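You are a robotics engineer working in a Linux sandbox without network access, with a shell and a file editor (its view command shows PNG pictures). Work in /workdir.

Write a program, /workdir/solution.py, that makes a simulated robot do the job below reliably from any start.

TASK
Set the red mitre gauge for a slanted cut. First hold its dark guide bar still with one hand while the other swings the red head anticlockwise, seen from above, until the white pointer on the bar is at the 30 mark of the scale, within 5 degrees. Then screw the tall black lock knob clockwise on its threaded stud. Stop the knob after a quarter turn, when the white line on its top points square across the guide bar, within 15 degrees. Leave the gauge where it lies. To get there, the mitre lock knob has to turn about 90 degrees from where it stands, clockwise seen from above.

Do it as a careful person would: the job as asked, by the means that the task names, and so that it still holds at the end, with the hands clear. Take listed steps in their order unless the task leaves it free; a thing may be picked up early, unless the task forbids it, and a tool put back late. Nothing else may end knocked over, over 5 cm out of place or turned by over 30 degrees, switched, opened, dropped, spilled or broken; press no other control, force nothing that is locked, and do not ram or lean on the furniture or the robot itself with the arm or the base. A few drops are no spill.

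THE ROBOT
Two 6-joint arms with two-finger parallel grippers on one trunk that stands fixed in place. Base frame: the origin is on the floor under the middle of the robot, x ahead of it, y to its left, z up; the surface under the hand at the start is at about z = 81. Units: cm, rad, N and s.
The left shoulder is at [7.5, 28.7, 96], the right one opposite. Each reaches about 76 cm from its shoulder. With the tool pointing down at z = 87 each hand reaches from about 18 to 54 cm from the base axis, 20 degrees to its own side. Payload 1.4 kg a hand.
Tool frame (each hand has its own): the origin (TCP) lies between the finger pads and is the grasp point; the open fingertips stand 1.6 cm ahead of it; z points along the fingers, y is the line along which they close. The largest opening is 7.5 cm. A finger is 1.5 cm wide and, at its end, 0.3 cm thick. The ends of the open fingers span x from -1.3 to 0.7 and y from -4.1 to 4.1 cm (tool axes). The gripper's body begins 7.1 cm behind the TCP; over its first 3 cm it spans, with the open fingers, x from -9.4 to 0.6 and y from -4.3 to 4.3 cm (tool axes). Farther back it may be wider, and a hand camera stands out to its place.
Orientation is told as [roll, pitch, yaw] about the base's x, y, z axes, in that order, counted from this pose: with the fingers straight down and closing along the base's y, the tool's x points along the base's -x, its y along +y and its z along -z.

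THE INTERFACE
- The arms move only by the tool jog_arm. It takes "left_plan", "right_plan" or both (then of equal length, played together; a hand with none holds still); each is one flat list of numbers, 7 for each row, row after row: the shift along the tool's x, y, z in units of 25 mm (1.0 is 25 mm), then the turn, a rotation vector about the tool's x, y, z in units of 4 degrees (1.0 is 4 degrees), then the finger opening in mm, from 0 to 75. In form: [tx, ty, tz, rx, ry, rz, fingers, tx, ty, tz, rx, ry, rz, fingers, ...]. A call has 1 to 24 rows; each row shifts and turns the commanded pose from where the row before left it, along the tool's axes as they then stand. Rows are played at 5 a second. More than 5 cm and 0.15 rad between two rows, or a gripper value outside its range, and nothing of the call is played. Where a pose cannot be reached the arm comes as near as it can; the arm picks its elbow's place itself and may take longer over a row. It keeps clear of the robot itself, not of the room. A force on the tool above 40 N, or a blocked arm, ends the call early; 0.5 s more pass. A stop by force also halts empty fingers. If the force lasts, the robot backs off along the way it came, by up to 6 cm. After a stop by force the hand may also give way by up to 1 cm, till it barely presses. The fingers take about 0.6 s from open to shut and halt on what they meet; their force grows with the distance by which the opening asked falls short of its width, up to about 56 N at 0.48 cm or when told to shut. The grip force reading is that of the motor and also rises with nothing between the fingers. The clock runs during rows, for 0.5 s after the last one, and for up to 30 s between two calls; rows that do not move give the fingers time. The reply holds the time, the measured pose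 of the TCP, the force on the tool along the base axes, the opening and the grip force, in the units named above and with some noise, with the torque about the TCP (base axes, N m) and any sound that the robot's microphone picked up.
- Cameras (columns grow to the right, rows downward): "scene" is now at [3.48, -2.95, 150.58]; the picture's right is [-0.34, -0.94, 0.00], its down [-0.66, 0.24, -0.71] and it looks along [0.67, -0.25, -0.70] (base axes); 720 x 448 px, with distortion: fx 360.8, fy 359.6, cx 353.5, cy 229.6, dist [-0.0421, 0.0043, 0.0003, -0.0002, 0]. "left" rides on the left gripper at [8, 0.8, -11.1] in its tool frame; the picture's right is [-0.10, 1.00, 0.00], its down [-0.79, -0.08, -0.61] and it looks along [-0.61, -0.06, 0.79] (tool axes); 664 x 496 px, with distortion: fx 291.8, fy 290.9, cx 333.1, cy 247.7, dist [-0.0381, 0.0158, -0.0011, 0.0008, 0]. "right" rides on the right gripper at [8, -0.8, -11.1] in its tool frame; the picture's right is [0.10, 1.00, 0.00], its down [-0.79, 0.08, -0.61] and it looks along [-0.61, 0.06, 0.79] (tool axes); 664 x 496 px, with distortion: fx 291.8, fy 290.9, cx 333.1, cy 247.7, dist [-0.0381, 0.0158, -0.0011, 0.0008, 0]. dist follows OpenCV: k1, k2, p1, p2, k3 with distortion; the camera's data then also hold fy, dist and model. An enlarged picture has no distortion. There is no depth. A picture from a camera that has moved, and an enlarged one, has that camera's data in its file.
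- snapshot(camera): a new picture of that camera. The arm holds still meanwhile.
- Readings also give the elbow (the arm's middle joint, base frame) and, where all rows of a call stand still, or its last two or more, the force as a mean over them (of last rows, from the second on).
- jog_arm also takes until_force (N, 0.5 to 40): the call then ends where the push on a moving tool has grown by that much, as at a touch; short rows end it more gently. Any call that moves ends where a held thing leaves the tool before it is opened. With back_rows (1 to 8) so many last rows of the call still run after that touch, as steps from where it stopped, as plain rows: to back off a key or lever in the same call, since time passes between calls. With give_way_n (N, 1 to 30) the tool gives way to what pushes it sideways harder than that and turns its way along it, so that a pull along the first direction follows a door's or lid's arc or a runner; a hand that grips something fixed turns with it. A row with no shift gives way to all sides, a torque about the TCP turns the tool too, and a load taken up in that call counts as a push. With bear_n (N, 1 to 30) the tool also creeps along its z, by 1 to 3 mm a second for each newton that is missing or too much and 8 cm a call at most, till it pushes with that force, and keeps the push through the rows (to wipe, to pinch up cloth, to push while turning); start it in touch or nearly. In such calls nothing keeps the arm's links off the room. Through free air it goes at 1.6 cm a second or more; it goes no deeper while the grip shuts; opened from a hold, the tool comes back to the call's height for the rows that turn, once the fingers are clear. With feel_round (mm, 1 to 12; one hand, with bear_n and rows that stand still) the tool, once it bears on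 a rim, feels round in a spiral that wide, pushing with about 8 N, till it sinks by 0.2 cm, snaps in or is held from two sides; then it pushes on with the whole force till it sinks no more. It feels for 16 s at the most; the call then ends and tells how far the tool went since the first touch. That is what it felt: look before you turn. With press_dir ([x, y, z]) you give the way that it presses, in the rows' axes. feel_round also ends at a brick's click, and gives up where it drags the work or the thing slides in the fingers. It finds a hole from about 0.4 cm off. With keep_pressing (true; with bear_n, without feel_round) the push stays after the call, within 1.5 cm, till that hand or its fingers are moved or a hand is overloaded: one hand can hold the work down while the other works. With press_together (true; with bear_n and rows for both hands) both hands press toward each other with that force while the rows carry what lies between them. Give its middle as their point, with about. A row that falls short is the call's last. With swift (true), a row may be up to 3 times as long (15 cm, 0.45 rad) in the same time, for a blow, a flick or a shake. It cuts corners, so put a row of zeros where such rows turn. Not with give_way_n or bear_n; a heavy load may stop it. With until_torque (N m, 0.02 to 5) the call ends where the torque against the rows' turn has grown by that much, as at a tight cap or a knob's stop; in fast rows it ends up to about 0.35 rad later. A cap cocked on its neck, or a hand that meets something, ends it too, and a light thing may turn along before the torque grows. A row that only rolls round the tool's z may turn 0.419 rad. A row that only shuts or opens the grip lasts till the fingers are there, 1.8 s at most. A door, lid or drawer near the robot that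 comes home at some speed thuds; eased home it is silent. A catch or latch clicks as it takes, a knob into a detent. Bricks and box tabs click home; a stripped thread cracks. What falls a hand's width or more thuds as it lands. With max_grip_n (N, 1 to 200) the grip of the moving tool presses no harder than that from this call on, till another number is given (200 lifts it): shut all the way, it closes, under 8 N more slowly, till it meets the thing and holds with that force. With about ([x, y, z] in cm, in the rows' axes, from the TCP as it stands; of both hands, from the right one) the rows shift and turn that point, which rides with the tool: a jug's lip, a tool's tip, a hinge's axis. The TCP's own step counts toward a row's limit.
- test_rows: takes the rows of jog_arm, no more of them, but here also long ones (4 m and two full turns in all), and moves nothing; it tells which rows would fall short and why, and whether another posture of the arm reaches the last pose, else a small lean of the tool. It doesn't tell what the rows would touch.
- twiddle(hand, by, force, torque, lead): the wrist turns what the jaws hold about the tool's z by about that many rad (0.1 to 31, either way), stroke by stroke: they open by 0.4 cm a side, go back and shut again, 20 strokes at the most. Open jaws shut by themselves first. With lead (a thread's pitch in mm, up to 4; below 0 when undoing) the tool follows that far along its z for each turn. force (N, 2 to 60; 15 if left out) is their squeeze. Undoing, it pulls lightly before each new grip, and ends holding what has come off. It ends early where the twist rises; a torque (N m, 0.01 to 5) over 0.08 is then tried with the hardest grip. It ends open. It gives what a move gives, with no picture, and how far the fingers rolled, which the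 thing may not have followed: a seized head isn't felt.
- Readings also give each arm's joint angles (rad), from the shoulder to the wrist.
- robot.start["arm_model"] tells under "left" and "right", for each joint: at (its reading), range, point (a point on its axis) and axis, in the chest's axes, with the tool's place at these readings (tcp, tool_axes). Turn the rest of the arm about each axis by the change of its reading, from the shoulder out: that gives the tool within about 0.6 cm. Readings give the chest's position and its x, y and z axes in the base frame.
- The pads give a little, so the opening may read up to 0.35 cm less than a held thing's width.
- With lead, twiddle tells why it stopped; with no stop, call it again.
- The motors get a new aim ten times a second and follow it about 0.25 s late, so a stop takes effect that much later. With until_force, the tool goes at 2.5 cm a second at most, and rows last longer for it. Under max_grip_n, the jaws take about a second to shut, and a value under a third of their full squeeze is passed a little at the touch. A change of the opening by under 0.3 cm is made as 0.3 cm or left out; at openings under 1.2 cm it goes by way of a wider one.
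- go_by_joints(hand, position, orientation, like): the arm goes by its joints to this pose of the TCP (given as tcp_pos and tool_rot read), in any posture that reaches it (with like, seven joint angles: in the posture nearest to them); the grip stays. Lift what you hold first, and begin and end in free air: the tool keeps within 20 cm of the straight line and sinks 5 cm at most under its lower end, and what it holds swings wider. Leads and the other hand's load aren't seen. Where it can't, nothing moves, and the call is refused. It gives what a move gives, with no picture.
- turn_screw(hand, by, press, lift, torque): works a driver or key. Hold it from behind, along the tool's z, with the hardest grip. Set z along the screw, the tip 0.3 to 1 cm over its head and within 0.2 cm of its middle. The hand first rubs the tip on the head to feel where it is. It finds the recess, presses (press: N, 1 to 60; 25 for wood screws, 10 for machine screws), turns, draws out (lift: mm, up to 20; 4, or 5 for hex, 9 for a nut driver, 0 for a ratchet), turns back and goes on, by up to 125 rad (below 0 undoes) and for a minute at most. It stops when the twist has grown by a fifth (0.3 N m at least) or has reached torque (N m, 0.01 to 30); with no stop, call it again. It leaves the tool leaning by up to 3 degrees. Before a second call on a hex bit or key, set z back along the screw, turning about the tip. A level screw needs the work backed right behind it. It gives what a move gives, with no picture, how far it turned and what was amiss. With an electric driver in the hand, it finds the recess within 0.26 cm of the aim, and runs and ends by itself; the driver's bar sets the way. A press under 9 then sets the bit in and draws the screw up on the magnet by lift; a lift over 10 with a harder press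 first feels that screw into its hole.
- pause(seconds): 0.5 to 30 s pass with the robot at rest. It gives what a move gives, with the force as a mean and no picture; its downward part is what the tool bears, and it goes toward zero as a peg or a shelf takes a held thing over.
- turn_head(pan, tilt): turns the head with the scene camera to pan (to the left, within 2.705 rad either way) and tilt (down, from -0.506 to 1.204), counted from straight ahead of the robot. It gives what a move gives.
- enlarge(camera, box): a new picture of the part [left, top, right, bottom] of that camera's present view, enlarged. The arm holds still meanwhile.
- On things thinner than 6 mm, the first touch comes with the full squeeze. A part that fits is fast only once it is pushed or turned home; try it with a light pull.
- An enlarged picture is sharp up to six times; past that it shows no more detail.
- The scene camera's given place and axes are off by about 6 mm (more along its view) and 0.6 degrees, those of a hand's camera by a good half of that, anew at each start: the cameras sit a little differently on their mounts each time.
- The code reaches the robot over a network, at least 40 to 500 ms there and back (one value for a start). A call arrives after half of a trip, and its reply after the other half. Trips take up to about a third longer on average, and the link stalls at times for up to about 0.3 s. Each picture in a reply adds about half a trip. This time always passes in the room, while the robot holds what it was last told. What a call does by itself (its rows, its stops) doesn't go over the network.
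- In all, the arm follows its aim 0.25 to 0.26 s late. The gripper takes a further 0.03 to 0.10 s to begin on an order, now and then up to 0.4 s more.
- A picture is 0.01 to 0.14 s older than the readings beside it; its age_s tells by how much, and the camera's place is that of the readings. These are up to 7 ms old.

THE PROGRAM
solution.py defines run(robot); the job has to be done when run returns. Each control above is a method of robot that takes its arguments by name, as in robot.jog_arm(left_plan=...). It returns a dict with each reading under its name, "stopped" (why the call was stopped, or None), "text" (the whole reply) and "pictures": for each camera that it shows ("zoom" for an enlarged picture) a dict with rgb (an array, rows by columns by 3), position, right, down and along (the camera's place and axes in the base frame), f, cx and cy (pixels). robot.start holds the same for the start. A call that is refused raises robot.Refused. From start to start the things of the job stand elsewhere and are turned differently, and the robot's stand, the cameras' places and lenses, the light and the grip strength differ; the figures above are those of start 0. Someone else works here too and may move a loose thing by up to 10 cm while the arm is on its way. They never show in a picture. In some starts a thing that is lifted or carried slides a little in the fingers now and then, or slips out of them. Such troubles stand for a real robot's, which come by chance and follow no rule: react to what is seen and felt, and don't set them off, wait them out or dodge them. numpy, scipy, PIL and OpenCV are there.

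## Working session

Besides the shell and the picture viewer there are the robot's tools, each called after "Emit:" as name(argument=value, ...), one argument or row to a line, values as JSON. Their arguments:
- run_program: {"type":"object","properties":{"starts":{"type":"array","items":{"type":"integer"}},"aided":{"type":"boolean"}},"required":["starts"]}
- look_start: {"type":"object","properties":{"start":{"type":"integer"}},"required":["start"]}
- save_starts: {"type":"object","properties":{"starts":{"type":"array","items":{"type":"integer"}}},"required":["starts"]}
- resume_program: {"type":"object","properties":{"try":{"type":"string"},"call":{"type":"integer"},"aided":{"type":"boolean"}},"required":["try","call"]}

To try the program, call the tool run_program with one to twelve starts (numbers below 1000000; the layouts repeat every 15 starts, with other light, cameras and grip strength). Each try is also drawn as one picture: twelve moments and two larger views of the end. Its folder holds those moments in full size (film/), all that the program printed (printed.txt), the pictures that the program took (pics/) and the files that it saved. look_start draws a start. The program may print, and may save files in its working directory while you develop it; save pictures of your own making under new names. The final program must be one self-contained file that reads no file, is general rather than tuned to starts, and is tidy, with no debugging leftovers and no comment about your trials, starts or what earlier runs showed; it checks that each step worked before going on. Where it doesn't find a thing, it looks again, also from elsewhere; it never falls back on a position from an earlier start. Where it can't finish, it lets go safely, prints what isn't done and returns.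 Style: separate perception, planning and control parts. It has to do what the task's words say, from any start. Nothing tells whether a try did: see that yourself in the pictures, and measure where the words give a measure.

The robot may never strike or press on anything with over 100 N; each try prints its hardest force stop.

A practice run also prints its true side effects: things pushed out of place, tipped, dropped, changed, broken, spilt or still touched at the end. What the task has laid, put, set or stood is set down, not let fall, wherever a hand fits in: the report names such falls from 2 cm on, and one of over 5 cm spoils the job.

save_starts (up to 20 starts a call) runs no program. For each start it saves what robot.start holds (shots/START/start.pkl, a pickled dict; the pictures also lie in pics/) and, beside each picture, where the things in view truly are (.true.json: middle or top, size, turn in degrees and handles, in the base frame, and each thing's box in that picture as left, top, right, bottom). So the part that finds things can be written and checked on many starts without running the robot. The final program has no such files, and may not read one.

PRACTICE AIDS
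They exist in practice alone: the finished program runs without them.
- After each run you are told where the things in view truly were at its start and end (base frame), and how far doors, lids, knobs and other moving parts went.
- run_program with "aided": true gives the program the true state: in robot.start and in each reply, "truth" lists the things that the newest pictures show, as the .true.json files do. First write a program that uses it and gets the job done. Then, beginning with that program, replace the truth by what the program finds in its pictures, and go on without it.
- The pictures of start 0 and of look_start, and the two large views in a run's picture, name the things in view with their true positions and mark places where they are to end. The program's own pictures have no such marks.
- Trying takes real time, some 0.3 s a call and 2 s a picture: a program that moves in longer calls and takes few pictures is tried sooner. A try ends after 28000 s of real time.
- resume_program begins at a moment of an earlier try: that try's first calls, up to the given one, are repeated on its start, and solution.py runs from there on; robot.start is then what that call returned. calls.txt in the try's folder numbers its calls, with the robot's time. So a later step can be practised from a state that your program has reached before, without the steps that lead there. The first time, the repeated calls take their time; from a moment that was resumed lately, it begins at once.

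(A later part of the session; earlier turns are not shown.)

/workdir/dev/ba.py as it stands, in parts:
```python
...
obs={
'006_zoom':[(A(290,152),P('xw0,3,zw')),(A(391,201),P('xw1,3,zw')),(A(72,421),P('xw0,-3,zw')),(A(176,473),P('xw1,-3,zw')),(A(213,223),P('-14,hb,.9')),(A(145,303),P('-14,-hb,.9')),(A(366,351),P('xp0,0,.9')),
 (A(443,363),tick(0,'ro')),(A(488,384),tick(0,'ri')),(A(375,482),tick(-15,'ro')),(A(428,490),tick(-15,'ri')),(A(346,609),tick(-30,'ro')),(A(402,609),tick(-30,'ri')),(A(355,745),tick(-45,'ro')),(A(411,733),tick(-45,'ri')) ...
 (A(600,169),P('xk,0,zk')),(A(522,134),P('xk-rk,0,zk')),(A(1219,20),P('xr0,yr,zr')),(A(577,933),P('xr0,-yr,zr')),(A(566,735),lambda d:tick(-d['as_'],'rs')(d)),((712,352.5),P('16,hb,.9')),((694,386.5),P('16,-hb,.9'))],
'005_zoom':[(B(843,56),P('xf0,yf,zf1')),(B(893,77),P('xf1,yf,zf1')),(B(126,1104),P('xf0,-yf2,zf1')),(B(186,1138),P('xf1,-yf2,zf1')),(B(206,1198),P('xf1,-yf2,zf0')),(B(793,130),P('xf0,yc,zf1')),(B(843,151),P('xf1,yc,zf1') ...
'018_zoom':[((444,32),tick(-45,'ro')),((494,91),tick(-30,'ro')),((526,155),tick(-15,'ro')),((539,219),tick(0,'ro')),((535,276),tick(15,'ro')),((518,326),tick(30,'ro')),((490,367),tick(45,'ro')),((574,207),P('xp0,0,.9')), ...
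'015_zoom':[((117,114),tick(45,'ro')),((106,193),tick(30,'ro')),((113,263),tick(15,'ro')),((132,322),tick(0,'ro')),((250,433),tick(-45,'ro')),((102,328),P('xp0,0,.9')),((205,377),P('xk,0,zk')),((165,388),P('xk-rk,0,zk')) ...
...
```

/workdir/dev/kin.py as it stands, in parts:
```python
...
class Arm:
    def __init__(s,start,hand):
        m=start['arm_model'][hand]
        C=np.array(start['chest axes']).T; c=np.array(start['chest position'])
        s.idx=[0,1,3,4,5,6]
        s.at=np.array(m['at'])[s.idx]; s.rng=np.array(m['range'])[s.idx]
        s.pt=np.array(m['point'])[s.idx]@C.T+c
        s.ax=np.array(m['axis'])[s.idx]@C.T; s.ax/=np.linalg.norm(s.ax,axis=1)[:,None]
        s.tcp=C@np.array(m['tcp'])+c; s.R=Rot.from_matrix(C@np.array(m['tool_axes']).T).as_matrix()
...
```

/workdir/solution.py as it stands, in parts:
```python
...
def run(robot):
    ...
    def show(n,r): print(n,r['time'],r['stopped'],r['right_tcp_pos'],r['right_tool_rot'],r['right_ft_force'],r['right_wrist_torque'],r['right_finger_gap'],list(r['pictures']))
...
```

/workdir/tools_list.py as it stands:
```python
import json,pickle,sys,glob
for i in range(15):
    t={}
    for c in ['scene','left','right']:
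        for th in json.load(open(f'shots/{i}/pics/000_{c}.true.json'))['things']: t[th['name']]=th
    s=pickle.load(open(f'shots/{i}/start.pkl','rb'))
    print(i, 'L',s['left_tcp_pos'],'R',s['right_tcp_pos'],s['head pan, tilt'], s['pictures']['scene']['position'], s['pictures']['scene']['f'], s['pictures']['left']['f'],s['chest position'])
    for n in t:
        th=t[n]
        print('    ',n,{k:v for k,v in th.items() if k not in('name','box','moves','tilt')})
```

View /workdir/dev/a.png

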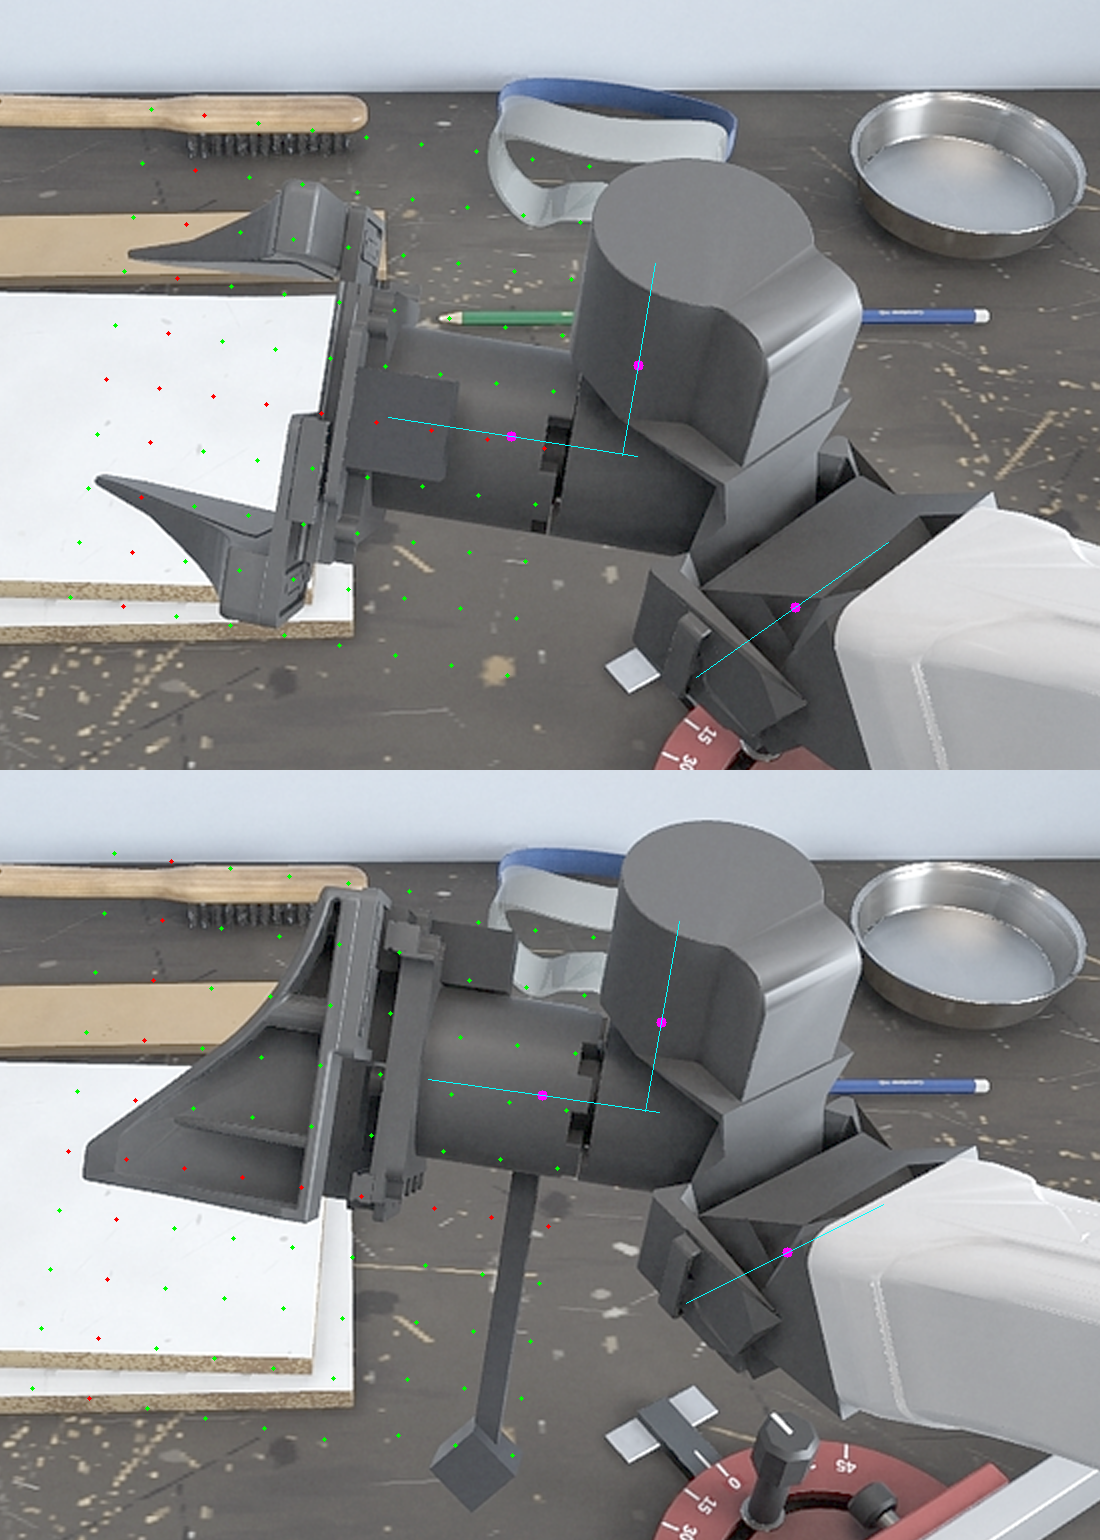

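```bash
cd /workdir; rm -f kin.py all.png; mv tools_list.py dev/; mkdir -p src; cat > src/a_geometry.py <<'E'
"""Set a mitre gauge to 30 degrees and screw its lock knob a quarter turn.

Parts: geometry (the gauge and the arms), perception, planning, control, and run().
Lengths are in cm and angles in rad. A pose is a 4 x 4 matrix in the base frame.
"""
from dataclasses import dataclass, replace
from itertools import product

import cv2
import numpy as np
from scipy.spatial.transform import Rotation

# ======================================================================================
# Geometry
# ======================================================================================

DEG = np.pi / 180
UP = np.array([0.0, 0.0, 1.0])
HANDS = ("left", "right")
FINGERS_DOWN = np.diag([-1.0, 1.0, -1.0])
BENCH_Z = 81.0


def turn(axis, angle):
    """The rotation matrix for an angle about a unit axis."""
    x, y, z = axis
    cross = np.array([[0, -z, y], [z, 0, -x], [-y, x, 0]])
    return np.eye(3) + np.sin(angle) * cross + (1 - np.cos(angle)) * cross @ cross


def from_rotvec(vector):
    angle = np.linalg.norm(vector)
    return turn(np.asarray(vector) / angle, angle) if angle > 1e-12 else np.eye(3)


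def to_rotvec(matrix):
    return Rotation.from_matrix(matrix).as_rotvec()


def pose_of(rotation=None, position=(0.0, 0.0, 0.0)):
    pose = np.eye(4)
    if rotation is not None:
        pose[:3, :3] = rotation
    pose[:3, 3] = position
    return pose


def about(centre, rotation):
    """The motion that turns everything about a point."""
    return pose_of(rotation, centre - rotation @ centre)


def shifted(pose, shift):
    return pose_of(pose[:3, :3], pose[:3, 3] + shift)


def place(pose, points):
    return np.asarray(points, float) @ pose[:3, :3].T + pose[:3, 3]


def wrap(angle):
    return (angle + np.pi) % (2 * np.pi) - np.pi


def unit(vectors):
    return vectors / np.maximum(np.linalg.norm(vectors, axis=-1, keepdims=True), 1e-9)


# ---- The gauge. Its frame lies on the bench under the pivot, x along the bar's long end.

BENCH, RED, METAL, BAR, BLACK, WHITE = range(6)
BAR_WIDTH, BAR_HEIGHT, BAR_ENDS = 1.9, 0.9, (-14.0, 16.0)
DISC_RADIUS, DISC_TOP = 9.0, 1.7
UPRIGHT_BACK, UPRIGHT_TOP = -0.5, 5.5
FENCE_BACK, FENCE_FRONT, FENCE_TOP = 0.8, 2.6, 5.8
KNOB_AT, KNOB_RADIUS, KNOB_TOP = np.array([-5.5, 0.0, 0.0]), 1.5, 9.0


class Prism:
    """An upright convex solid on the bar, the head or the knob."""

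    def __init__(self, part, outline, low, high, colour, side_colour=None):
        self.part, self.low, self.high = part, low, high
        self.outline = np.array(outline, float)
        sides = np.roll(self.outline, -1, 0) - self.outline
        outward = unit(np.c_[sides[:, 1], -sides[:, 0]])
        self.normals = np.vstack([UP, -UP, np.c_[outward, np.zeros(len(outward))]])
        self.offsets = np.r_[high, -low, (outward * self.outline).sum(1)]
        side_colour = colour if side_colour is None else side_colour
        self.colours = np.array([colour] + [side_colour] * (len(outward) + 1))

    def edges(self):
        for a, b in zip(self.outline, np.roll(self.outline, -1, 0)):
            yield np.r_[a, self.high], np.r_[b, self.high]
            yield np.r_[a, self.low], np.r_[b, self.low]
            if self.high - self.low > 2:
                yield np.r_[a, self.low], np.r_[a, self.high]


def rectangle(x0, x1, y0, y1):
    return [(x0, y0), (x1, y0), (x1, y1), (x0, y1)]


def arc(radius, first, last, count):
    angles = np.linspace(first, last, count) * DEG
    return radius * np.c_[np.cos(angles), np.sin(angles)]


SOLIDS = [
    Prism("bar", rectangle(*BAR_ENDS, -BAR_WIDTH / 2, BAR_WIDTH / 2), 0, BAR_HEIGHT, BAR, BLACK),
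    Prism("bar", rectangle(-14.0, -12.1, -3, 3), 0, 0.25, METAL, BENCH),
    Prism("head", arc(DISC_RADIUS, 90, 270, 25), 1.0, DISC_TOP, RED),
    Prism("head", rectangle(UPRIGHT_BACK, FENCE_BACK, -9, 9), 1.0, UPRIGHT_TOP, RED),
    Prism("head", rectangle(FENCE_BACK, FENCE_FRONT, -20, 16.7), 1.0, FENCE_TOP, METAL),
    Prism("head", rectangle(FENCE_BACK, FENCE_FRONT, 16.7, 20.3), 1.0, FENCE_TOP, BLACK),
    Prism("knob", arc(KNOB_RADIUS, 0, 315, 8), 6.0, KNOB_TOP - 0.15, BLACK),
    Prism("knob", arc(0.8, 0, 315, 8), DISC_TOP, 6.0, BLACK),
]
FENCE_KNOBS = [Prism("head", rectangle(-2.8, UPRIGHT_BACK, y - 1.1, y + 1.1), 2.7, 4.9, BLACK)
               for y in (-3.6, 3.6)]
WHITE_LINES = [("head", np.r_[a, DISC_TOP], np.r_[b, DISC_TOP])
               for a, b in zip(arc(8.25, 135, 225, 7), arc(8.85, 135, 225, 7))]
WHITE_LINES += [("bar", np.array([-10.4, 0, BAR_HEIGHT]), np.array([-9.5, 0, BAR_HEIGHT])),
                ("knob", np.array([-1.15, 0, KNOB_TOP]), np.array([-0.1, 0, KNOB_TOP]))]


@dataclass(frozen=True)
class Gauge:
    """The bar's pose, the head's swing (anticlockwise) and the knob's turn (clockwise)."""
    pose: np.ndarray
    swing: float = 0.0
    screw: float = 0.0

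    def frame(self, part):
        if part == "head":
            return self.pose @ pose_of(turn(UP, self.swing))
        if part == "knob":
            return self.pose @ pose_of(turn(UP, -self.screw), KNOB_AT)
        return self.pose

    @property
    def pivot(self):
        return self.pose[:3, 3]

    @property
    def yaw(self):
        return np.arctan2(self.pose[1, 0], self.pose[0, 0])

    def moved(self, motion):
        return replace(self, pose=motion @ self.pose)

    def distance(self, points):
        """How far each point is from the gauge, a little short near corners."""
        nearest = np.full(len(points), np.inf)
        for solid in SOLIDS + FENCE_KNOBS:
            local = place(np.linalg.inv(self.frame(solid.part)), points)
            beyond = local @ solid.normals.T - solid.offsets
            upward, sideways = beyond[:, :2].max(1), beyond[:, 2:].max(1)
            corner = (upward > 0) & (sideways > 0)
            gap = np.where(corner, np.hypot(upward, sideways), np.maximum(upward, sideways))
            nearest = np.minimum(nearest, gap)
        return nearest


# ---- The arms, with spheres (x, y, z, radius) for their bulk.

TIP_AHEAD = 1.6
FULL_OPENING = 7.5


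def finger_spheres():
    """One finger in the tool frame, its pad on the plane y = 0."""
    spheres = []
    for z, radius, back in [(1.3, 0.3, -0.7), (0.6, 0.35, -1.3), (-0.2, 0.45, -1.9),
                            (-1.1, 0.6, -2.7), (-2.2, 0.85, -3.8), (-3.5, 1.3, -5.8),
                            (-5.2, 1.7, -9.5)]:
        count = int(np.ceil((0.7 - back - 2 * radius) / (1.3 * radius))) + 1
        spheres += [(x, radius, z, radius) for x in np.linspace(0.7 - radius, back + radius, count)]
    return np.array(spheres)


FINGER = finger_spheres()
GRIPPER_BODY = np.array(
    [(x, y, -7.8, 2.0) for x in (-7.6, -4.4, -1.2) for y in (-2.9, 0, 2.9)]
    + [(-4.4, 0, z, 3.2) for z in (-11, -14, -17)]
    + [(x, 0, -13, 1.0) for x in (0, 2, 4, 6)])
CAMERA_BODY = np.array([(8.8, 0, -12.2, 2.2)])


def hand_spheres(tool, opening, camera=True):
    finger = FINGER + [0, opening / 2, 0, 0]
    local = np.vstack([finger, finger * [1, -1, 1, 1], GRIPPER_BODY] + [CAMERA_BODY] * camera)
    return np.c_[place(tool, local[:, :3]), local[:, 3]]


class Arm:
    """The kinematics of one arm, from the model that the robot gives."""
    MOVING = [0, 1, 3, 4, 5, 6]

    def __init__(self, start, hand):
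        model = start["arm_model"][hand]
        chest = pose_of(np.array(start["chest axes"]).T, start["chest position"])
        self.home = np.array(model["at"])[self.MOVING]
        self.limits = np.array(model["range"])[self.MOVING]
        self.points = place(chest, model["point"])[self.MOVING]
        self.axes = unit((np.array(model["axis"]) @ chest[:3, :3].T)[self.MOVING])
        tool_axes = Rotation.from_matrix(np.array(model["tool_axes"]).T).as_matrix()
        self.tool = chest @ pose_of(tool_axes, model["tcp"])

    def forward(self, joints):
        """The tool's pose, and a point and the axis of each joint."""
        rotation, shift = np.eye(3), np.zeros(3)
        points, axes = np.empty((6, 3)), np.empty((6, 3))
        for k in range(6):
            points[k], axes[k] = rotation @ self.points[k] + shift, rotation @ self.axes[k]
            rotation = rotation @ turn(self.axes[k], joints[k] - self.home[k])
            shift = points[k] - rotation @ self.points[k]
        return pose_of(rotation, shift) @ self.tool, points, axes

    def inverse(self, goal, joints=None):
        """The joint angles that reach a pose, or None."""
        joints = self.home if joints is None else joints
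        for _ in range(40):
            tool, points, axes = self.forward(joints)
            miss = np.r_[goal[:3, 3] - tool[:3, 3], 20 * to_rotvec(goal[:3, :3] @ tool[:3, :3].T)]
            if np.linalg.norm(miss) < 0.03:
                return joints
            slope = np.vstack([np.cross(axes, tool[:3, 3] - points).T, 20 * axes.T])
            step = np.linalg.solve(slope.T @ slope + 0.3 * np.eye(6), slope.T @ miss)
            step *= min(1.0, 0.5 / np.abs(step).max())
            joints = np.clip(joints + step, *self.limits.T)
        return None

    def slack(self, joints):
        """How far the joint nearest to its end is from it."""
        return min((joints - self.limits[:, 0]).min(), (self.limits[:, 1] - joints).min())

    def link_spheres(self, joints):
        _, points, axes = self.forward(joints)
        shoulder, elbow, wrist, swivel = points[1:5]
        motor = swivel + 2.5 * unit(swivel - points[5] - axes[5] * (axes[5] @ (swivel - points[5])))
        centres = np.vstack([np.linspace(shoulder, elbow, 5), np.linspace(elbow, wrist, 6)[1:],
                             swivel, motor])
        return np.c_[centres, [4.5] * 4 + [6.5, 6.5, 5.5, 4.5, 4.5, 4.5, 3.8, 3.8]]

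    def spheres(self, joints, opening):
        return np.vstack([hand_spheres(self.forward(joints)[0], opening), self.link_spheres(joints)])


E
cat > src/b_perception.py <<'E'
# ======================================================================================
# Perception
# ======================================================================================

class View:
    """A picture with its camera, and the part of it that the robot may hide."""

    def __init__(self, picture):
        self.centre = np.array(picture["position"], float)
        self.axes = np.array([picture["right"], picture["down"], picture["along"]], float)
        self.focal = np.array([picture["f"], picture.get("fy", picture["f"])], float)
        self.middle = np.array([picture["cx"], picture["cy"]], float)
        self.lens = np.array(picture.get("dist", np.zeros(5)), float)
        rgb = cv2.GaussianBlur(np.asarray(picture["rgb"], np.float32), (0, 0), 0.8)
        red, green, blue = cv2.split(rgb)
        self.light = np.log(rgb.mean(2) + 12)
        self.redness = (red - green - 0.5 * np.maximum(green - blue, 0)) / (red + green + 20)
        self.blueness = (blue - red) / (blue + red + 20)
        self.size = np.array(self.light.shape[::-1])
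        self.hidden = np.zeros(self.light.shape, np.uint8)

    def depth(self, points):
        return (points - self.centre) @ self.axes[2]

    def project(self, points):
        local = (points - self.centre) @ self.axes.T
        flat = local[..., :2] / np.maximum(local[..., 2:], 0.5)
        x, y = flat[..., 0], flat[..., 1]
        square = np.minimum(x * x + y * y, 3.0)
        k1, k2, p1, p2, k3 = self.lens
        radial = 1 + square * (k1 + square * (k2 + square * k3))
        bent = np.stack([x * radial + 2 * p1 * x * y + p2 * (square + 2 * x * x),
                         y * radial + 2 * p2 * x * y + p1 * (square + 2 * y * y)], -1)
        return bent * self.focal + self.middle

    def on_level(self, pixel, height):
        """The point at a height that a pixel shows, leaving out the lens's slight distortion."""
        ray = np.r_[(np.asarray(pixel) - self.middle) / self.focal, 1.0] @ self.axes
        return self.centre + ray * (height - self.centre[2]) / min(ray[2], -1e-3)

    def hide(self, spheres, margin):
        around = Rotation.create_group("I").apply([0.3, 0.5, 0.81])
        for *centre, radius in spheres:
            surface = centre + (radius + margin) * around
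            surface = surface[self.depth(surface) > 1.0]
            if len(surface) > 2:
                corners = np.clip(self.project(surface), -5000, 5000).astype(np.int32)
                cv2.fillConvexPoly(self.hidden, cv2.convexHull(corners), 1)

    def shows(self, pixels):
        inside = ((pixels >= 2) & (pixels < self.size - 2)).all(-1)
        return inside & (self.read(self.hidden, pixels, cv2.INTER_NEAREST) == 0)

    @staticmethod
    def read(image, pixels, how=cv2.INTER_LINEAR):
        grid = np.asarray(pixels, np.float32)
        rows = grid.reshape(-1, grid.shape[-2], 2)
        values = cv2.remap(image, rows, None, how, borderMode=cv2.BORDER_REPLICATE)
        return values.reshape(grid.shape[:-1])


def first_hit(gauge, eye, targets):
    """Along the rays from the eye (0) through the targets (1): where each meets the gauge,
    and in what colour. The fence's knobs are modelled only roughly and give the colour -1."""
    reach, colour = np.full(len(targets), np.inf), np.full(len(targets), BENCH)
    for solid in SOLIDS + FENCE_KNOBS:
        to_local = np.linalg.inv(gauge.frame(solid.part))
        origin = place(to_local, eye)
        rate = (place(to_local, targets) - origin) @ solid.normals.T
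        rate[np.abs(rate) < 1e-9] = 1e-9
        crossing = (solid.offsets - solid.normals @ origin) / rate
        entries = np.where(rate < 0, crossing, -np.inf)
        entry, leave = entries.max(1), np.where(rate > 0, crossing, np.inf).min(1)
        hit = (entry < leave) & (entry > 0) & (entry < reach)
        reach[hit] = entry[hit]
        colour[hit] = -1 if solid in FENCE_KNOBS else solid.colours[entries.argmax(1)[hit]]
    return reach, colour


class Outline:
    """Points along the gauge's edges and white lines, each in the frame of its part."""
    SPACING = 0.4

    def __init__(self):
        pieces = [(solid.part, a, b, False) for solid in SOLIDS for a, b in solid.edges()]
        pieces += [(part, a, b, True) for part, a, b in WHITE_LINES]
        rows = []
        for part, a, b, is_line in pieces:
            count = 4 if is_line else max(1, round(np.linalg.norm(b - a) / self.SPACING))
            rows += [(part, a + (b - a) * (k + 0.5) / count, unit(b - a), is_line)
                     for k in range(count)]
        self.parts, self.points, self.directions, self.is_line = map(np.array, zip(*rows))

    def placed(self, gauge, chosen, along=0.0):
        local = self.points[chosen] + along * self.directions[chosen]
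        points = np.empty_like(local)
        for part in ("bar", "head", "knob"):
            on_part = self.parts[chosen] == part
            points[on_part] = place(gauge.frame(part), local[on_part])
        return points


OUTLINE = Outline()
BRIGHTNESS_RANK = np.array([1, 1, 2, 1, 0])


def visible_edges(view, gauge):
    """The outline's points that should show: their numbers, pixels, normals in the picture,
    the colours behind and ahead of them along the normal, and the pixels per cm there."""
    every = np.arange(len(OUTLINE.points))
    points = OUTLINE.placed(gauge, every)
    tangent = OUTLINE.placed(gauge, every, 0.1) - points
    sight = points - view.centre
    across = unit(np.cross(tangent, sight))
    pixels = view.project(points)
    along = unit(view.project(points + tangent) - pixels)
    normals = np.c_[-along[:, 1], along[:, 0]]
    across *= np.sign(((view.project(points + 0.1 * across) - pixels) * normals).sum(1))[:, None]
    reach_behind, behind = first_hit(gauge, view.centre, points - 0.1 * across)
    reach_ahead, ahead = first_hit(gauge, view.centre, points + 0.1 * across)
    covered = (1 - np.minimum(reach_behind, reach_ahead)) * np.linalg.norm(sight, axis=1) > 0.4
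    good = (~covered & view.shows(pixels) & (view.depth(points) > 3) & (behind >= 0) & (ahead >= 0)
            & (OUTLINE.is_line | (behind != ahead)))
    behind[OUTLINE.is_line] = ahead[OUTLINE.is_line] = WHITE
    scale = view.focal[0] / view.depth(points)
    return every[good], pixels[good], normals[good], behind[good], ahead[good], scale[good]


def match_edges(view, pixels, normals, behind, ahead, scale, radius):
    """Search along each normal for the expected edge: its offset in pixels and its strength."""
    span = np.maximum(radius * scale, 3.0)
    offsets = span[:, None] * np.linspace(-1, 1, 25)
    centres = pixels[:, None] + offsets[..., None] * normals[:, None]
    is_line = behind == WHITE
    half = np.where(is_line, np.maximum(0.16 * scale, 2.0), np.maximum(span / 9, 1.3))
    step = (half[:, None] * normals)[:, None]
    side = (0.13 * scale[:, None] * np.c_[normals[:, 1], -normals[:, 0]])[:, None]

    def smooth(image, at):
        return sum(view.read(image, at + k * side) for k in (-1, 0, 1)) / 3

    def rise(image):
        return smooth(image, centres + step) - smooth(image, centres - step)

    lighter = rise(view.light)
    response = np.zeros_like(offsets)
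    red = (behind == RED) | (ahead == RED)
    rank = np.sign(BRIGHTNESS_RANK[np.minimum(ahead, BLACK)]
                   - BRIGHTNESS_RANK[np.minimum(behind, BLACK)])
    response[red] = (rise(view.redness) * np.where(ahead == RED, 1, -1)[:, None] / 0.12)[red]
    plain = ~red & (rank != 0)
    response[plain] = (lighter * rank[:, None] / 0.35)[plain]
    faint = ~red & (rank == 0)
    bluer = rise(view.blueness) * np.where(ahead == BAR, 1, -1)[:, None]
    response[faint] = (bluer / 0.09 + np.abs(lighter) / 0.7)[faint]
    ridge = view.read(view.light, centres) - np.maximum(view.read(view.light, centres + step),
                                                        view.read(view.light, centres - step))
    response[is_line] = ridge[is_line] / 0.15
    response *= view.shows(centres)
    best = (response * np.exp(-0.7 * (offsets / span[:, None]) ** 2)).argmax(1).clip(1, 23)
    rows = np.arange(len(best))
    before, peak, after = (response[rows, best + k] for k in (-1, 0, 1))
    fraction = 0.5 * (before - after) / np.minimum(before - 2 * peak + after, -1e-6)
    return offsets[rows, best] + fraction.clip(-1, 1) * span / 12, peak


@dataclass(frozen=True)
class Fit:
    """A gauge fitted to a picture."""
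    gauge: Gauge
    matched: int            # edge points that lie where the model has them
    share: float            # their share of those that should show
    on_bar: int             # those of them that are on the bar
    covariance: np.ndarray  # of the shift, the turn and the swing


def refine(view, gauge, centre, spread, radii=(1.2, 0.9, 0.6, 0.4, 0.3, 0.2, 0.15), first=None):
    """Fit the gauge's edges to the picture. The unknowns are a shift, a turn about centre and
    the swing; spread tells how far each may lie from the given gauge."""
    def varied(change):
        motion = shifted(about(centre, from_rotvec(change[3:6])), change[:3])
        return replace(gauge.moved(motion), swing=gauge.swing + change[6])

    change = np.zeros(7) if first is None else np.array(first, float)
    prior = np.diag(1 / np.asarray(spread, float) ** 2)
    for radius in radii:
        chosen, pixels, normals, behind, ahead, scale = visible_edges(view, varied(change))
        if len(chosen) < 15:
            return None
        offset, strength = match_edges(view, pixels, normals, behind, ahead, scale, radius)
        slope = np.stack([((view.project(OUTLINE.placed(varied(change + 1e-4 * step), chosen))
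                            - pixels) * normals).sum(1) / 1e-4 for step in np.eye(7)], 1)
        trust = np.clip(strength - 0.2, 0, 1) / (0.06 * scale + 0.8) ** 2 / 2
        update = np.zeros(7)
        for tolerance in (0.6, 0.4, 0.3, 0.25, 0.25):
            miss = offset - slope @ update
            weight = trust / (1 + (miss / np.maximum(tolerance * radius * scale, 0.7)) ** 2) ** 2
            information = slope.T @ (weight[:, None] * slope) + prior
            update = np.linalg.solve(information, slope.T @ (weight * offset) - prior @ change)
        change = change + update
    found = (np.abs(offset - slope @ update) < np.maximum(0.08 * scale, 1.3)) & (strength > 0.35)
    return Fit(varied(change), int(found.sum()), found.mean(),
               int((found & (OUTLINE.parts[chosen] == "bar")).sum()), np.linalg.inv(information))


def surface_points():
    """Spots on the head that are red, that are bright, and that lie just off the red."""
    def level(outline, height):
        return np.c_[outline, np.full(len(outline), height)]

    def row(x, first, last, count):
        return np.c_[np.full(count, x), np.linspace(first, last, count)]

    red = np.vstack([level(arc(8.2, 100, 260, 22), DISC_TOP), level(arc(6.8, 105, 255, 14), DISC_TOP),
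                     level(row(0.0, -8.3, 8.3, 22), UPRIGHT_TOP)])
    bright = level(row(1.7, -18, 16, 40), FENCE_TOP)
    off = np.vstack([level(arc(10.2, 95, 265, 22), 1.3), level(row(1.9, -9, 9, 12), FENCE_TOP),
                     level(row(-0.2, 10, 12, 4), UPRIGHT_TOP), level(row(-0.2, -12, -10, 4), UPRIGHT_TOP)])
    return red, bright, off


def rough_head(view, pivot, reach, yaws):
    """Try the head at places round a pivot and at these yaws: the best score, pivot and yaw."""
    red, bright, off = surface_points()
    is_red = np.clip((view.redness - 0.1) / 0.08, 0, 1) * 2 - 1
    is_bright = np.clip((view.light - np.median(view.light) - 0.15) / 0.45, 0, 1) * (is_red < 0) * 2 - 1
    steps = np.arange(-reach, reach + 0.01, 0.6)
    pivots = pivot + np.array([(x, y, 0) for x in steps for y in steps])
    best = (-np.inf, pivot, 0.0)
    for yaw in yaws:
        score = 0
        for spots, image, worth in ((red, is_red, 0.5), (bright, is_bright, 0.25), (off, -is_red, 0.25)):
            pixels = view.project(pivots[:, None] + spots @ turn(UP, yaw).T)
            score = score + worth * (view.read(image.astype(np.float32), pixels) * view.shows(pixels)).mean(1)
        if score.max() > best[0]:
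            best = (score.max(), pivots[score.argmax()], yaw)
    return best


def search_heads(view):
    """Places and yaws of red things that look like the head, the likeliest first."""
    mask = cv2.morphologyEx((view.redness > 0.15).astype(np.uint8), cv2.MORPH_CLOSE, np.ones((5, 5)))
    _, _, stats, middles = cv2.connectedComponentsWithStats(mask)
    found = []
    for k in 1 + np.argsort(-stats[1:, cv2.CC_STAT_AREA])[:10]:
        spot = view.on_level(middles[k], BENCH_Z + 2.5)
        area = stats[k, cv2.CC_STAT_AREA] * (view.depth(spot) / view.focal[0]) ** 2
        if area > 12 and np.hypot(*spot[:2]) < 110:
            found.append(rough_head(view, np.r_[spot[:2], BENCH_Z], 7.2, np.arange(0, 360, 6) * DEG))
    return sorted((head for head in found if head[0] > 0.35), key=lambda head: -head[0])


def read_knob(view, gauge):
    """The knob's turn from the white line on its top, or None where that doesn't show."""
    top = place(gauge.pose, KNOB_AT + KNOB_TOP * UP)
    rim = top + np.c_[arc(1.3, 0, 315, 8), np.zeros(8)]
    if not view.shows(view.project(rim)).all() or unit(view.centre - top)[2] < 0.25:
        return None
    turns = np.arange(-180, 180) * DEG
    outward = np.c_[-np.cos(turns), np.sin(turns), 0 * turns] @ gauge.pose[:3, :3].T
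    sideways = np.cross(UP, outward)[:, None]
    line = outward[:, None] * np.linspace(0.1, 1.1, 9)[:, None]
    best = np.full(len(turns), -np.inf)
    for x, y in product(np.linspace(-0.3, 0.3, 11), repeat=2):
        middle, left, right = (view.read(view.light, view.project(top + [x, y, 0] + line + k * sideways))
                               for k in (0, 0.28, -0.28))
        contrast = middle - np.maximum(left, right)
        best = np.maximum(best, 0.6 * contrast.mean(1) + 0.4 * contrast.min(1) - 0.5 * (x * x + y * y))
    others = np.abs(wrap(turns - turns[best.argmax()])) > 45 * DEG
    if best.max() < 0.15 or best[others].max() > 0.7 * best.max():
        return None
    return turns[best.argmax()]


E
cat > dev/common.py <<'E'
import sys,glob,pickle,json,types
def load(parts='abc'):
    src=''.join(open(f).read() for f in sorted(glob.glob('/workdir/src/*.py')) if f.split('/')[-1][0] in parts)
    m=types.ModuleType('S'); sys.modules['S']=m; exec(compile(src,'S','exec'),m.__dict__); return m
import numpy as np,cv2
np.set_printoptions(precision=2,suppress=True,linewidth=200)
def pic(path):
    p=json.load(open(path[:-4]+'.json')); p['rgb']=cv2.imread(path)[:,:,::-1].copy(); return p
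def truth(i):
    t={}
    for c in ['scene','left','right']:
        for th in json.load(open(f'/workdir/shots/{i%15}/pics/000_{c}.true.json'))['things']: t[th['name']]=th
    k=np.array(t['mitre lock knob']['pivot']); c=np.array(t['mitre gauge']['centre']); h=np.array(t['mitre fence']['handles'][0]); f=np.array(t['mitre fence']['centre'])
    d=f-h; yaw=np.arctan2(d[1],d[0])-np.pi/2
    return np.r_[t['mitre head']['pivot'][:2],81.],(yaw+np.pi)%(2*np.pi)-np.pi
def draw(S,p,view,g,s=1):
    im=(255*(np.asarray(p['rgb'])[:,:,::-1]/255)**.8).astype(np.uint8)
    im[view.hidden>0]=im[view.hidden>0]*0.6+np.array([60,0,0])
    im=cv2.resize(im,None,fx=s,fy=s,interpolation=cv2.INTER_CUBIC)
    if g is None: return im
    ch,px,n,b,a,sc=S.visible_edges(view,g)
    if len(ch)==0: return im
    off,st=S.match_edges(view,px,n,b,a,sc,0.15)
    for q,o,t,c in zip(px,off,st,sc):
        ok=abs(o)<max(.08*c,1.3) and t>.35
        cv2.circle(im,(int((q[0]+.5)*s),int((q[1]+.5)*s)),1,(0,255,0) if ok else (255,0,255),-1)
    return im
def sheet(ims,cols,path):
    h=max(i.shape[0] for i in ims); w=max(i.shape[1] for i in ims); R=(len(ims)+cols-1)//cols
    W=np.zeros((R*h,cols*w,3),np.uint8)
    for k,i in enumerate(ims): W[k//cols*h:k//cols*h+i.shape[0],k%cols*w:k%cols*w+i.shape[1]]=i
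    cv2.imwrite(path,W)
E
cat > dev/t1.py <<'E'
from common import *
import time
S=load('ab')
v=S.View(pic('/workdir/runs/003_start4/pics/004_scene.png')); t=time.time(); H=S.search_heads(v); print(H,time.time()-t,truth(4))
g=S.Gauge(S.pose_of(S.turn(S.UP,H[0][2]),H[0][1]))
ims=[]
for n in ['005_zoom','006_zoom','008_right','014_right','017_right','018_zoom']:
    p=pic(f'/workdir/runs/003_start4/pics/{n}.png'); v=S.View(p); t=time.time()
    hand=n>'007'
    g0=g
    if hand:
        A=np.array([[-0.10,-0.79,-0.61],[1,0.08,0.06],[0,-0.61,0.79]]); A[0,0]=.1
        R=S.Rotation.from_matrix(v.axes.T@A.T).as_matrix(); tool=S.pose_of(R,v.centre-R@[8,-.8,-11.1])
        v.hide(S.hand_spheres(tool,7.5,False)[:-4],0.3)
        sc,pv,yaw=S.rough_head(v,g.pivot,4.2,g.yaw+np.arange(-8,9,2)*S.DEG)
        f=S.refine(v,g,g.pivot,[3,3,2,.1,.1,.1,.001],first=np.r_[pv-g.pivot,0,0,yaw-g.yaw,0])
    else:
        f=S.refine(v,g,g.pivot,[5,5,.8,.01,.01,.3,.3])
        if n=='005_zoom': g=S.replace(f.gauge,pose=S.pose_of(S.turn(S.UP,f.gauge.yaw),np.r_[f.gauge.pivot[:2],81]))
    k=S.read_knob(v,f.gauge)
    print(n,f.gauge.pivot,np.degrees(f.gauge.yaw).round(2),np.degrees(f.gauge.swing).round(2),k and np.degrees(k),f.matched,round(f.share,2),f.on_bar,np.sqrt(np.diag(f.covariance))*[1,1,1,57,57,57,57],round(time.time()-t,2))
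    ims.append(draw(S,p,v,f.gauge))
sheet(ims,2,'/workdir/dev/a.png')
E
cd dev; python3 t1.py
```

```text
[(np.float32(0.8600915), array([ 39.3 , -22.16,  81.  ]), np.float64(3.6651914291880923))] 2.0710957050323486 (array([ 38.6, -20.8,  81. ]), np.float64(-2.5851194867079537))
005_zoom [ 38.63 -21.6   81.69] -147.9 0.03 1.0 437 0.84 160 [0.14 0.06 0.23 0.35 0.31 0.18 0.23] 0.2
006_zoom [ 38.56 -21.59  81.74] -147.84 -0.15 -3.0000000000000004 358 0.83 165 [0.12 0.05 0.19 0.32 0.27 0.15 0.21] 0.23
008_right [ 37.2  -21.54  81.77] -150.69 0.02 1.0 286 0.76 60 [0.04 0.03 0.12 0.37 0.59 0.11 0.06] 0.25
014_right [ 38.03 -21.99  81.49] -150.14 0.02 0.0 312 0.85 106 [0.02 0.04 0.1  0.6  0.38 0.15 0.06] 0.24
017_right [ 37.64 -20.73  81.4 ] -150.38 0.02 2.0 333 0.77 137 [0.02 0.03 0.07 0.3  0.46 0.15 0.06] 0.21
018_zoom [ 37.64 -20.79  81.33] -150.38 0.02 0.0 236 0.74 103 [0.03 0.03 0.09 0.41 0.45 0.16 0.06] 0.23
```

View /workdir/dev/a.png

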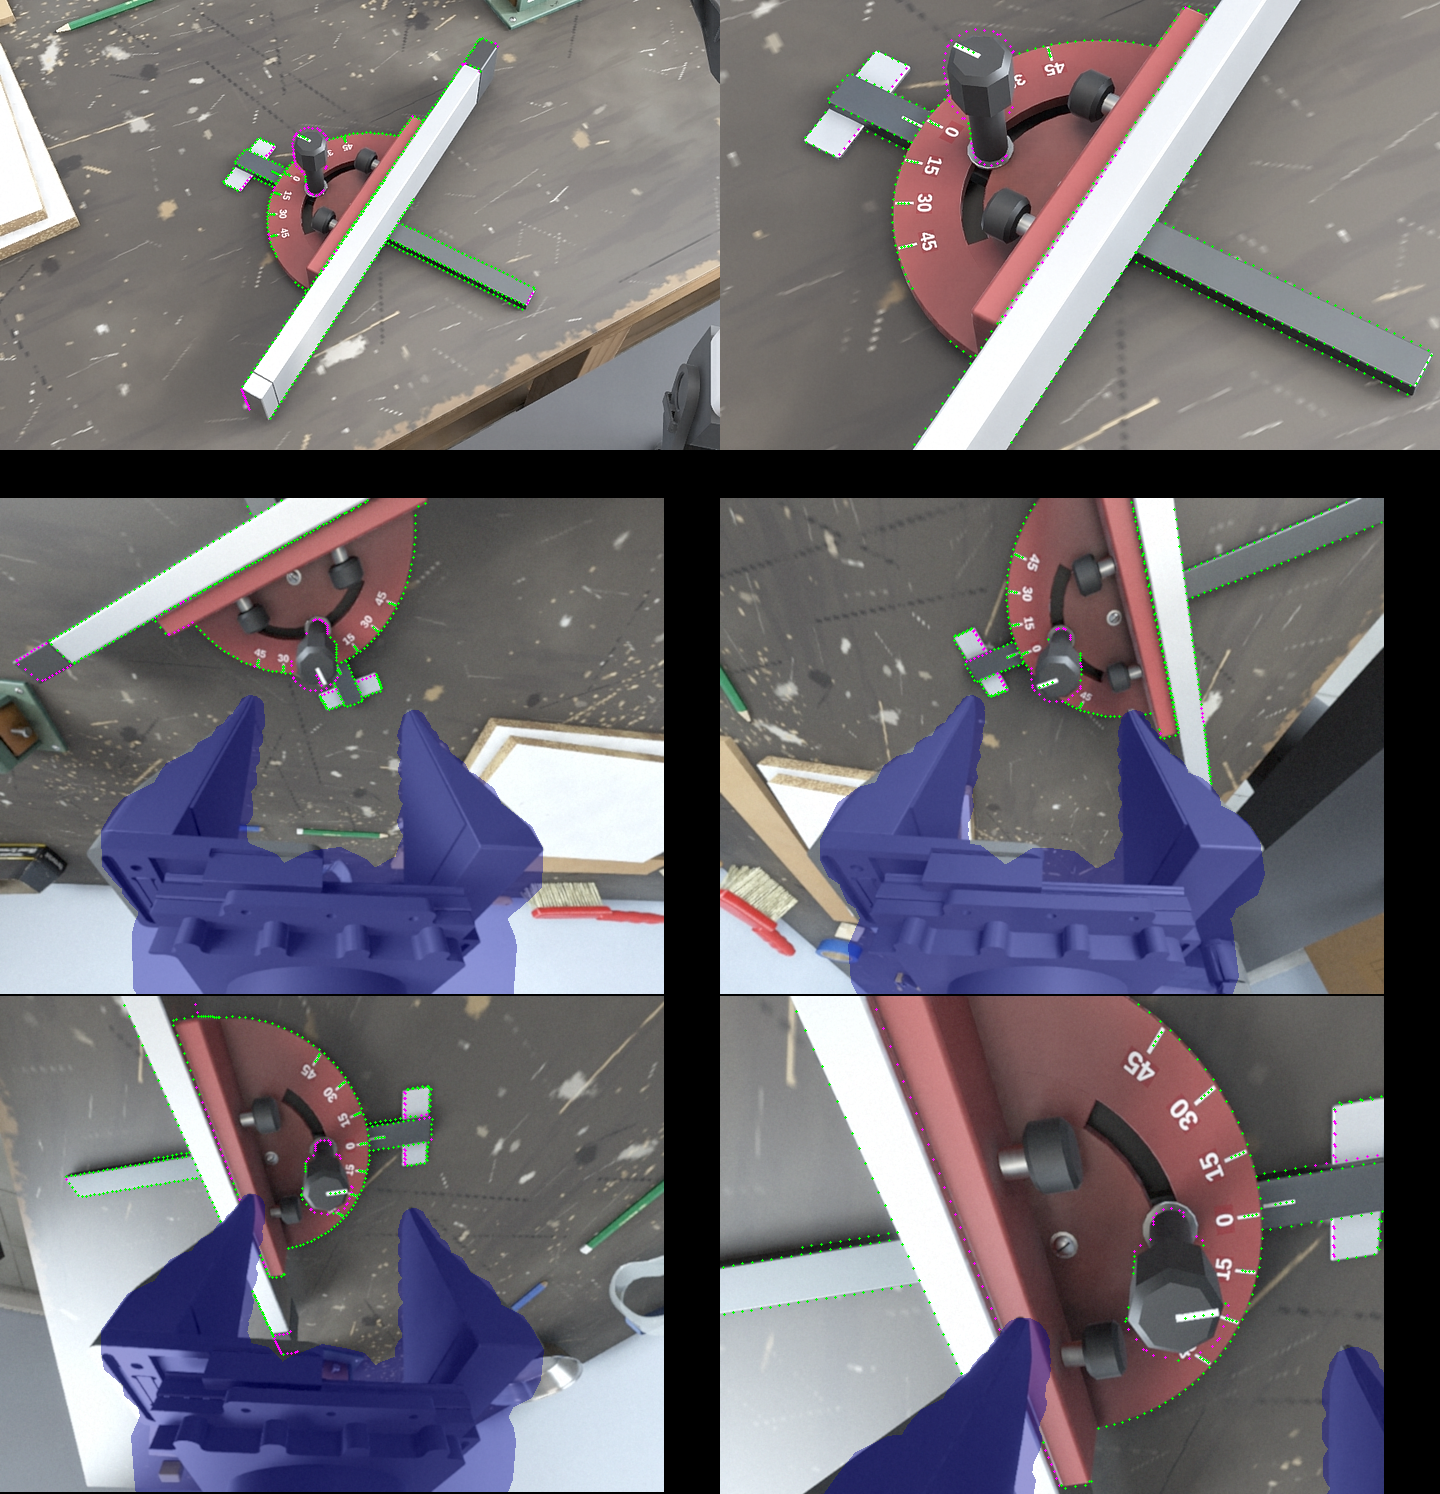

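```bash
cd /workdir; python3 - <<'E'
s=open('src/a_geometry.py').read()
s=s.replace('''    Prism("knob", arc(KNOB_RADIUS, 0, 315, 8), 6.0, KNOB_TOP - 0.15, BLACK),
    Prism("knob", arc(0.8, 0, 315, 8), DISC_TOP, 6.0, BLACK),''','''    Prism("knob", arc(KNOB_RADIUS, 0, 315, 8), 6.2, KNOB_TOP - 0.3, BLACK),
    Prism("knob", arc(0.8, 0, 315, 8), 1.9, 6.2, BLACK),
    Prism("knob", arc(1.1, 0, 315, 8), DISC_TOP, 1.9, METAL),''')
s=s.replace("np.array([-5.5, 0.0, 0.0]), 1.5, 9.0","np.array([-5.5, 0.0, 0.0]), 1.47, 9.0").replace("-14.0, -12.1","-14.0, -12.2")
a=s.index('    def inverse(self'); b=s.index('    def slack')
s=s[:a]+'''    def inverse(self, goal):
        """The joint angles that reach a pose, or None. The first joint swings the plane that
        the next three pitch in; the axes of the last two cross at the wrist."""
        base, shoulder, elbow, hinge = self.points[:4]
        swing_axis, pitch_axis, _, _, swivel_axis, roll_axis = self.axes
        wrist = self.points[5] + roll_axis * (roll_axis @ (self.points[4] - self.points[5]))
        motion = goal @ np.linalg.inv(self.tool)
        swing = angle_about(swing_axis, wrist - base, place(motion, wrist) - base)
        motion = about(base, turn(swing_axis, -swing)) @ motion
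        pointing = motion[:3, :3] @ roll_axis
        at_home = angle_about(swivel_axis, pitch_axis, roll_axis)
        swivel = np.sign(at_home) * np.arccos(np.clip(pitch_axis @ pointing, -1, 1)) - at_home
        pitch = angle_about(pitch_axis, turn(swivel_axis, swivel) @ roll_axis, pointing)
        left_over = (turn(pitch_axis, pitch) @ turn(swivel_axis, swivel)).T @ motion[:3, :3]
        roll = angle_about(roll_axis, swivel_axis, left_over @ swivel_axis)
        span = place(motion, wrist) - turn(pitch_axis, pitch) @ (wrist - hinge) - shoulder
        upper, fore = elbow - shoulder, hinge - elbow
        cosine = ((span @ span - upper @ upper - fore @ fore)
                  / (2 * np.linalg.norm(upper) * np.linalg.norm(fore)))
        if abs(cosine) > 0.98:
            return None
        bent = angle_about(pitch_axis, upper, fore)
        bend = np.sign(bent) * np.arccos(cosine) - bent
        lift = angle_about(pitch_axis, upper + turn(pitch_axis, bend) @ fore, span)
        joints = wrap(self.home + [swing, lift, bend, pitch - lift - bend, swivel, roll])
        return joints if self.slack(joints) >= 0 else None

'''+s[b:]
s=s.replace('''# ---- The gauge.''','''def cross(a, b):
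    return np.array([a[1] * b[2] - a[2] * b[1], a[2] * b[0] - a[0] * b[2], a[0] * b[1] - a[1] * b[0]])


def angle_about(axis, a, b):
    """The turn about a unit axis that brings a round to b."""
    return np.arctan2(axis @ cross(a, b), a @ b - (a @ axis) * (b @ axis))


# ---- The gauge.''')
s=s.replace("cross = np.array([[0, -z, y]","skew = np.array([[0, -z, y]").replace("np.sin(angle) * cross + (1 - np.cos(angle)) * cross @ cross","np.sin(angle) * skew + (1 - np.cos(angle)) * skew @ skew")
open('src/a_geometry.py','w').write(s)
E
cat > dev/t2.py <<'E'
from common import *
import time
S=load('a'); st=pickle.load(open('/workdir/shots/3/start.pkl','rb'))
rng=np.random.default_rng(0)
for h in S.HANDS:
    a=S.Arm(st,h); e=[];n=0;t=time.time()
    for i in range(1000):
        q=np.array([rng.uniform(-1,1),rng.uniform(0,1),rng.uniform(.5,2),rng.uniform(-1,1.5),rng.uniform(.6,2.5),rng.uniform(-2,2)])
        T=a.forward(q)[0]; r=a.inverse(T)
        if r is None: n+=1
        else: e.append(np.abs(a.forward(r)[0]-T).max())
    print(h,n,max(e),time.time()-t)
E
cd dev; python3 t2.py; cd ..
cat > dev/exp_cal.py <<'E'
import pickle
def rpy(T): return [float(a) for a in Rotation.from_matrix(T[:3,:3]@FINGERS_DOWN).as_euler('xyz')]
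def run(robot):
    s=robot.start; arms={h:Arm(s,h) for h in HANDS}; log=[]
    T={t['name']:t for t in s['truth']}; k=np.array(T['mitre head']['centre'])
    def go(h,P): return robot.go_by_joints(hand=h,position=[float(x) for x in P[:3,3]],orientation=rpy(P))
    park={h:pose_of(turn(UP,sg*0.3)@turn([0,1,0],-0.5)@FINGERS_DOWN,[30,sg*38,104]) for h,sg in zip(HANDS,(1,-1))}
    for h in HANDS: go(h,park[h])
    robot.turn_head(pan=float(np.arctan2(k[1],k[0])),tilt=float(np.arctan2(150-k[2],np.hypot(k[0],k[1]))))
    r=robot.snapshot(camera='scene'); log.append(('scene',r)); v=View(r['pictures']['scene'])
    u=v.project(k); w=17*v.focal[0]/v.depth(k)
    log.append(('zoom',robot.enlarge(camera='scene',box=[u[0]-w,u[1]-w,u[0]+w,u[1]+w])))
    rng=np.random.default_rng(1)
    for h in HANDS:
        n=0
        for i in range(3000):
            R=from_rotvec(np.r_[rng.uniform(-.6,.6,2),0])@turn(UP,rng.uniform(-3,3))@FINGERS_DOWN
            look=R@unit(np.array([-0.3,0,0.95]))
            if look[2]>-0.6: continue
            cam=k-look*rng.uniform(22,30)
            P=pose_of(R,cam-R@[8,0,-11.1]); q=arms[h].inverse(P)
            if q is None or arms[h].slack(q)<0.1 or hand_spheres(P,7.5)[:,2].min()<95: continue
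            try: go(h,P)
            except robot.Refused as e: print(e); continue
            log.append((h,robot.snapshot(camera=h))); n+=1
            if n==9: break
        go(h,park[h])
    pickle.dump((s,log),open('cal.pkl','wb'))
E
cat src/a_*.py src/b_*.py dev/exp_cal.py > solution.py
```

```text
left 0 0.0009787293165857136 0.3246140480041504
right 0 0.003918004671959352 0.3081817626953125
```

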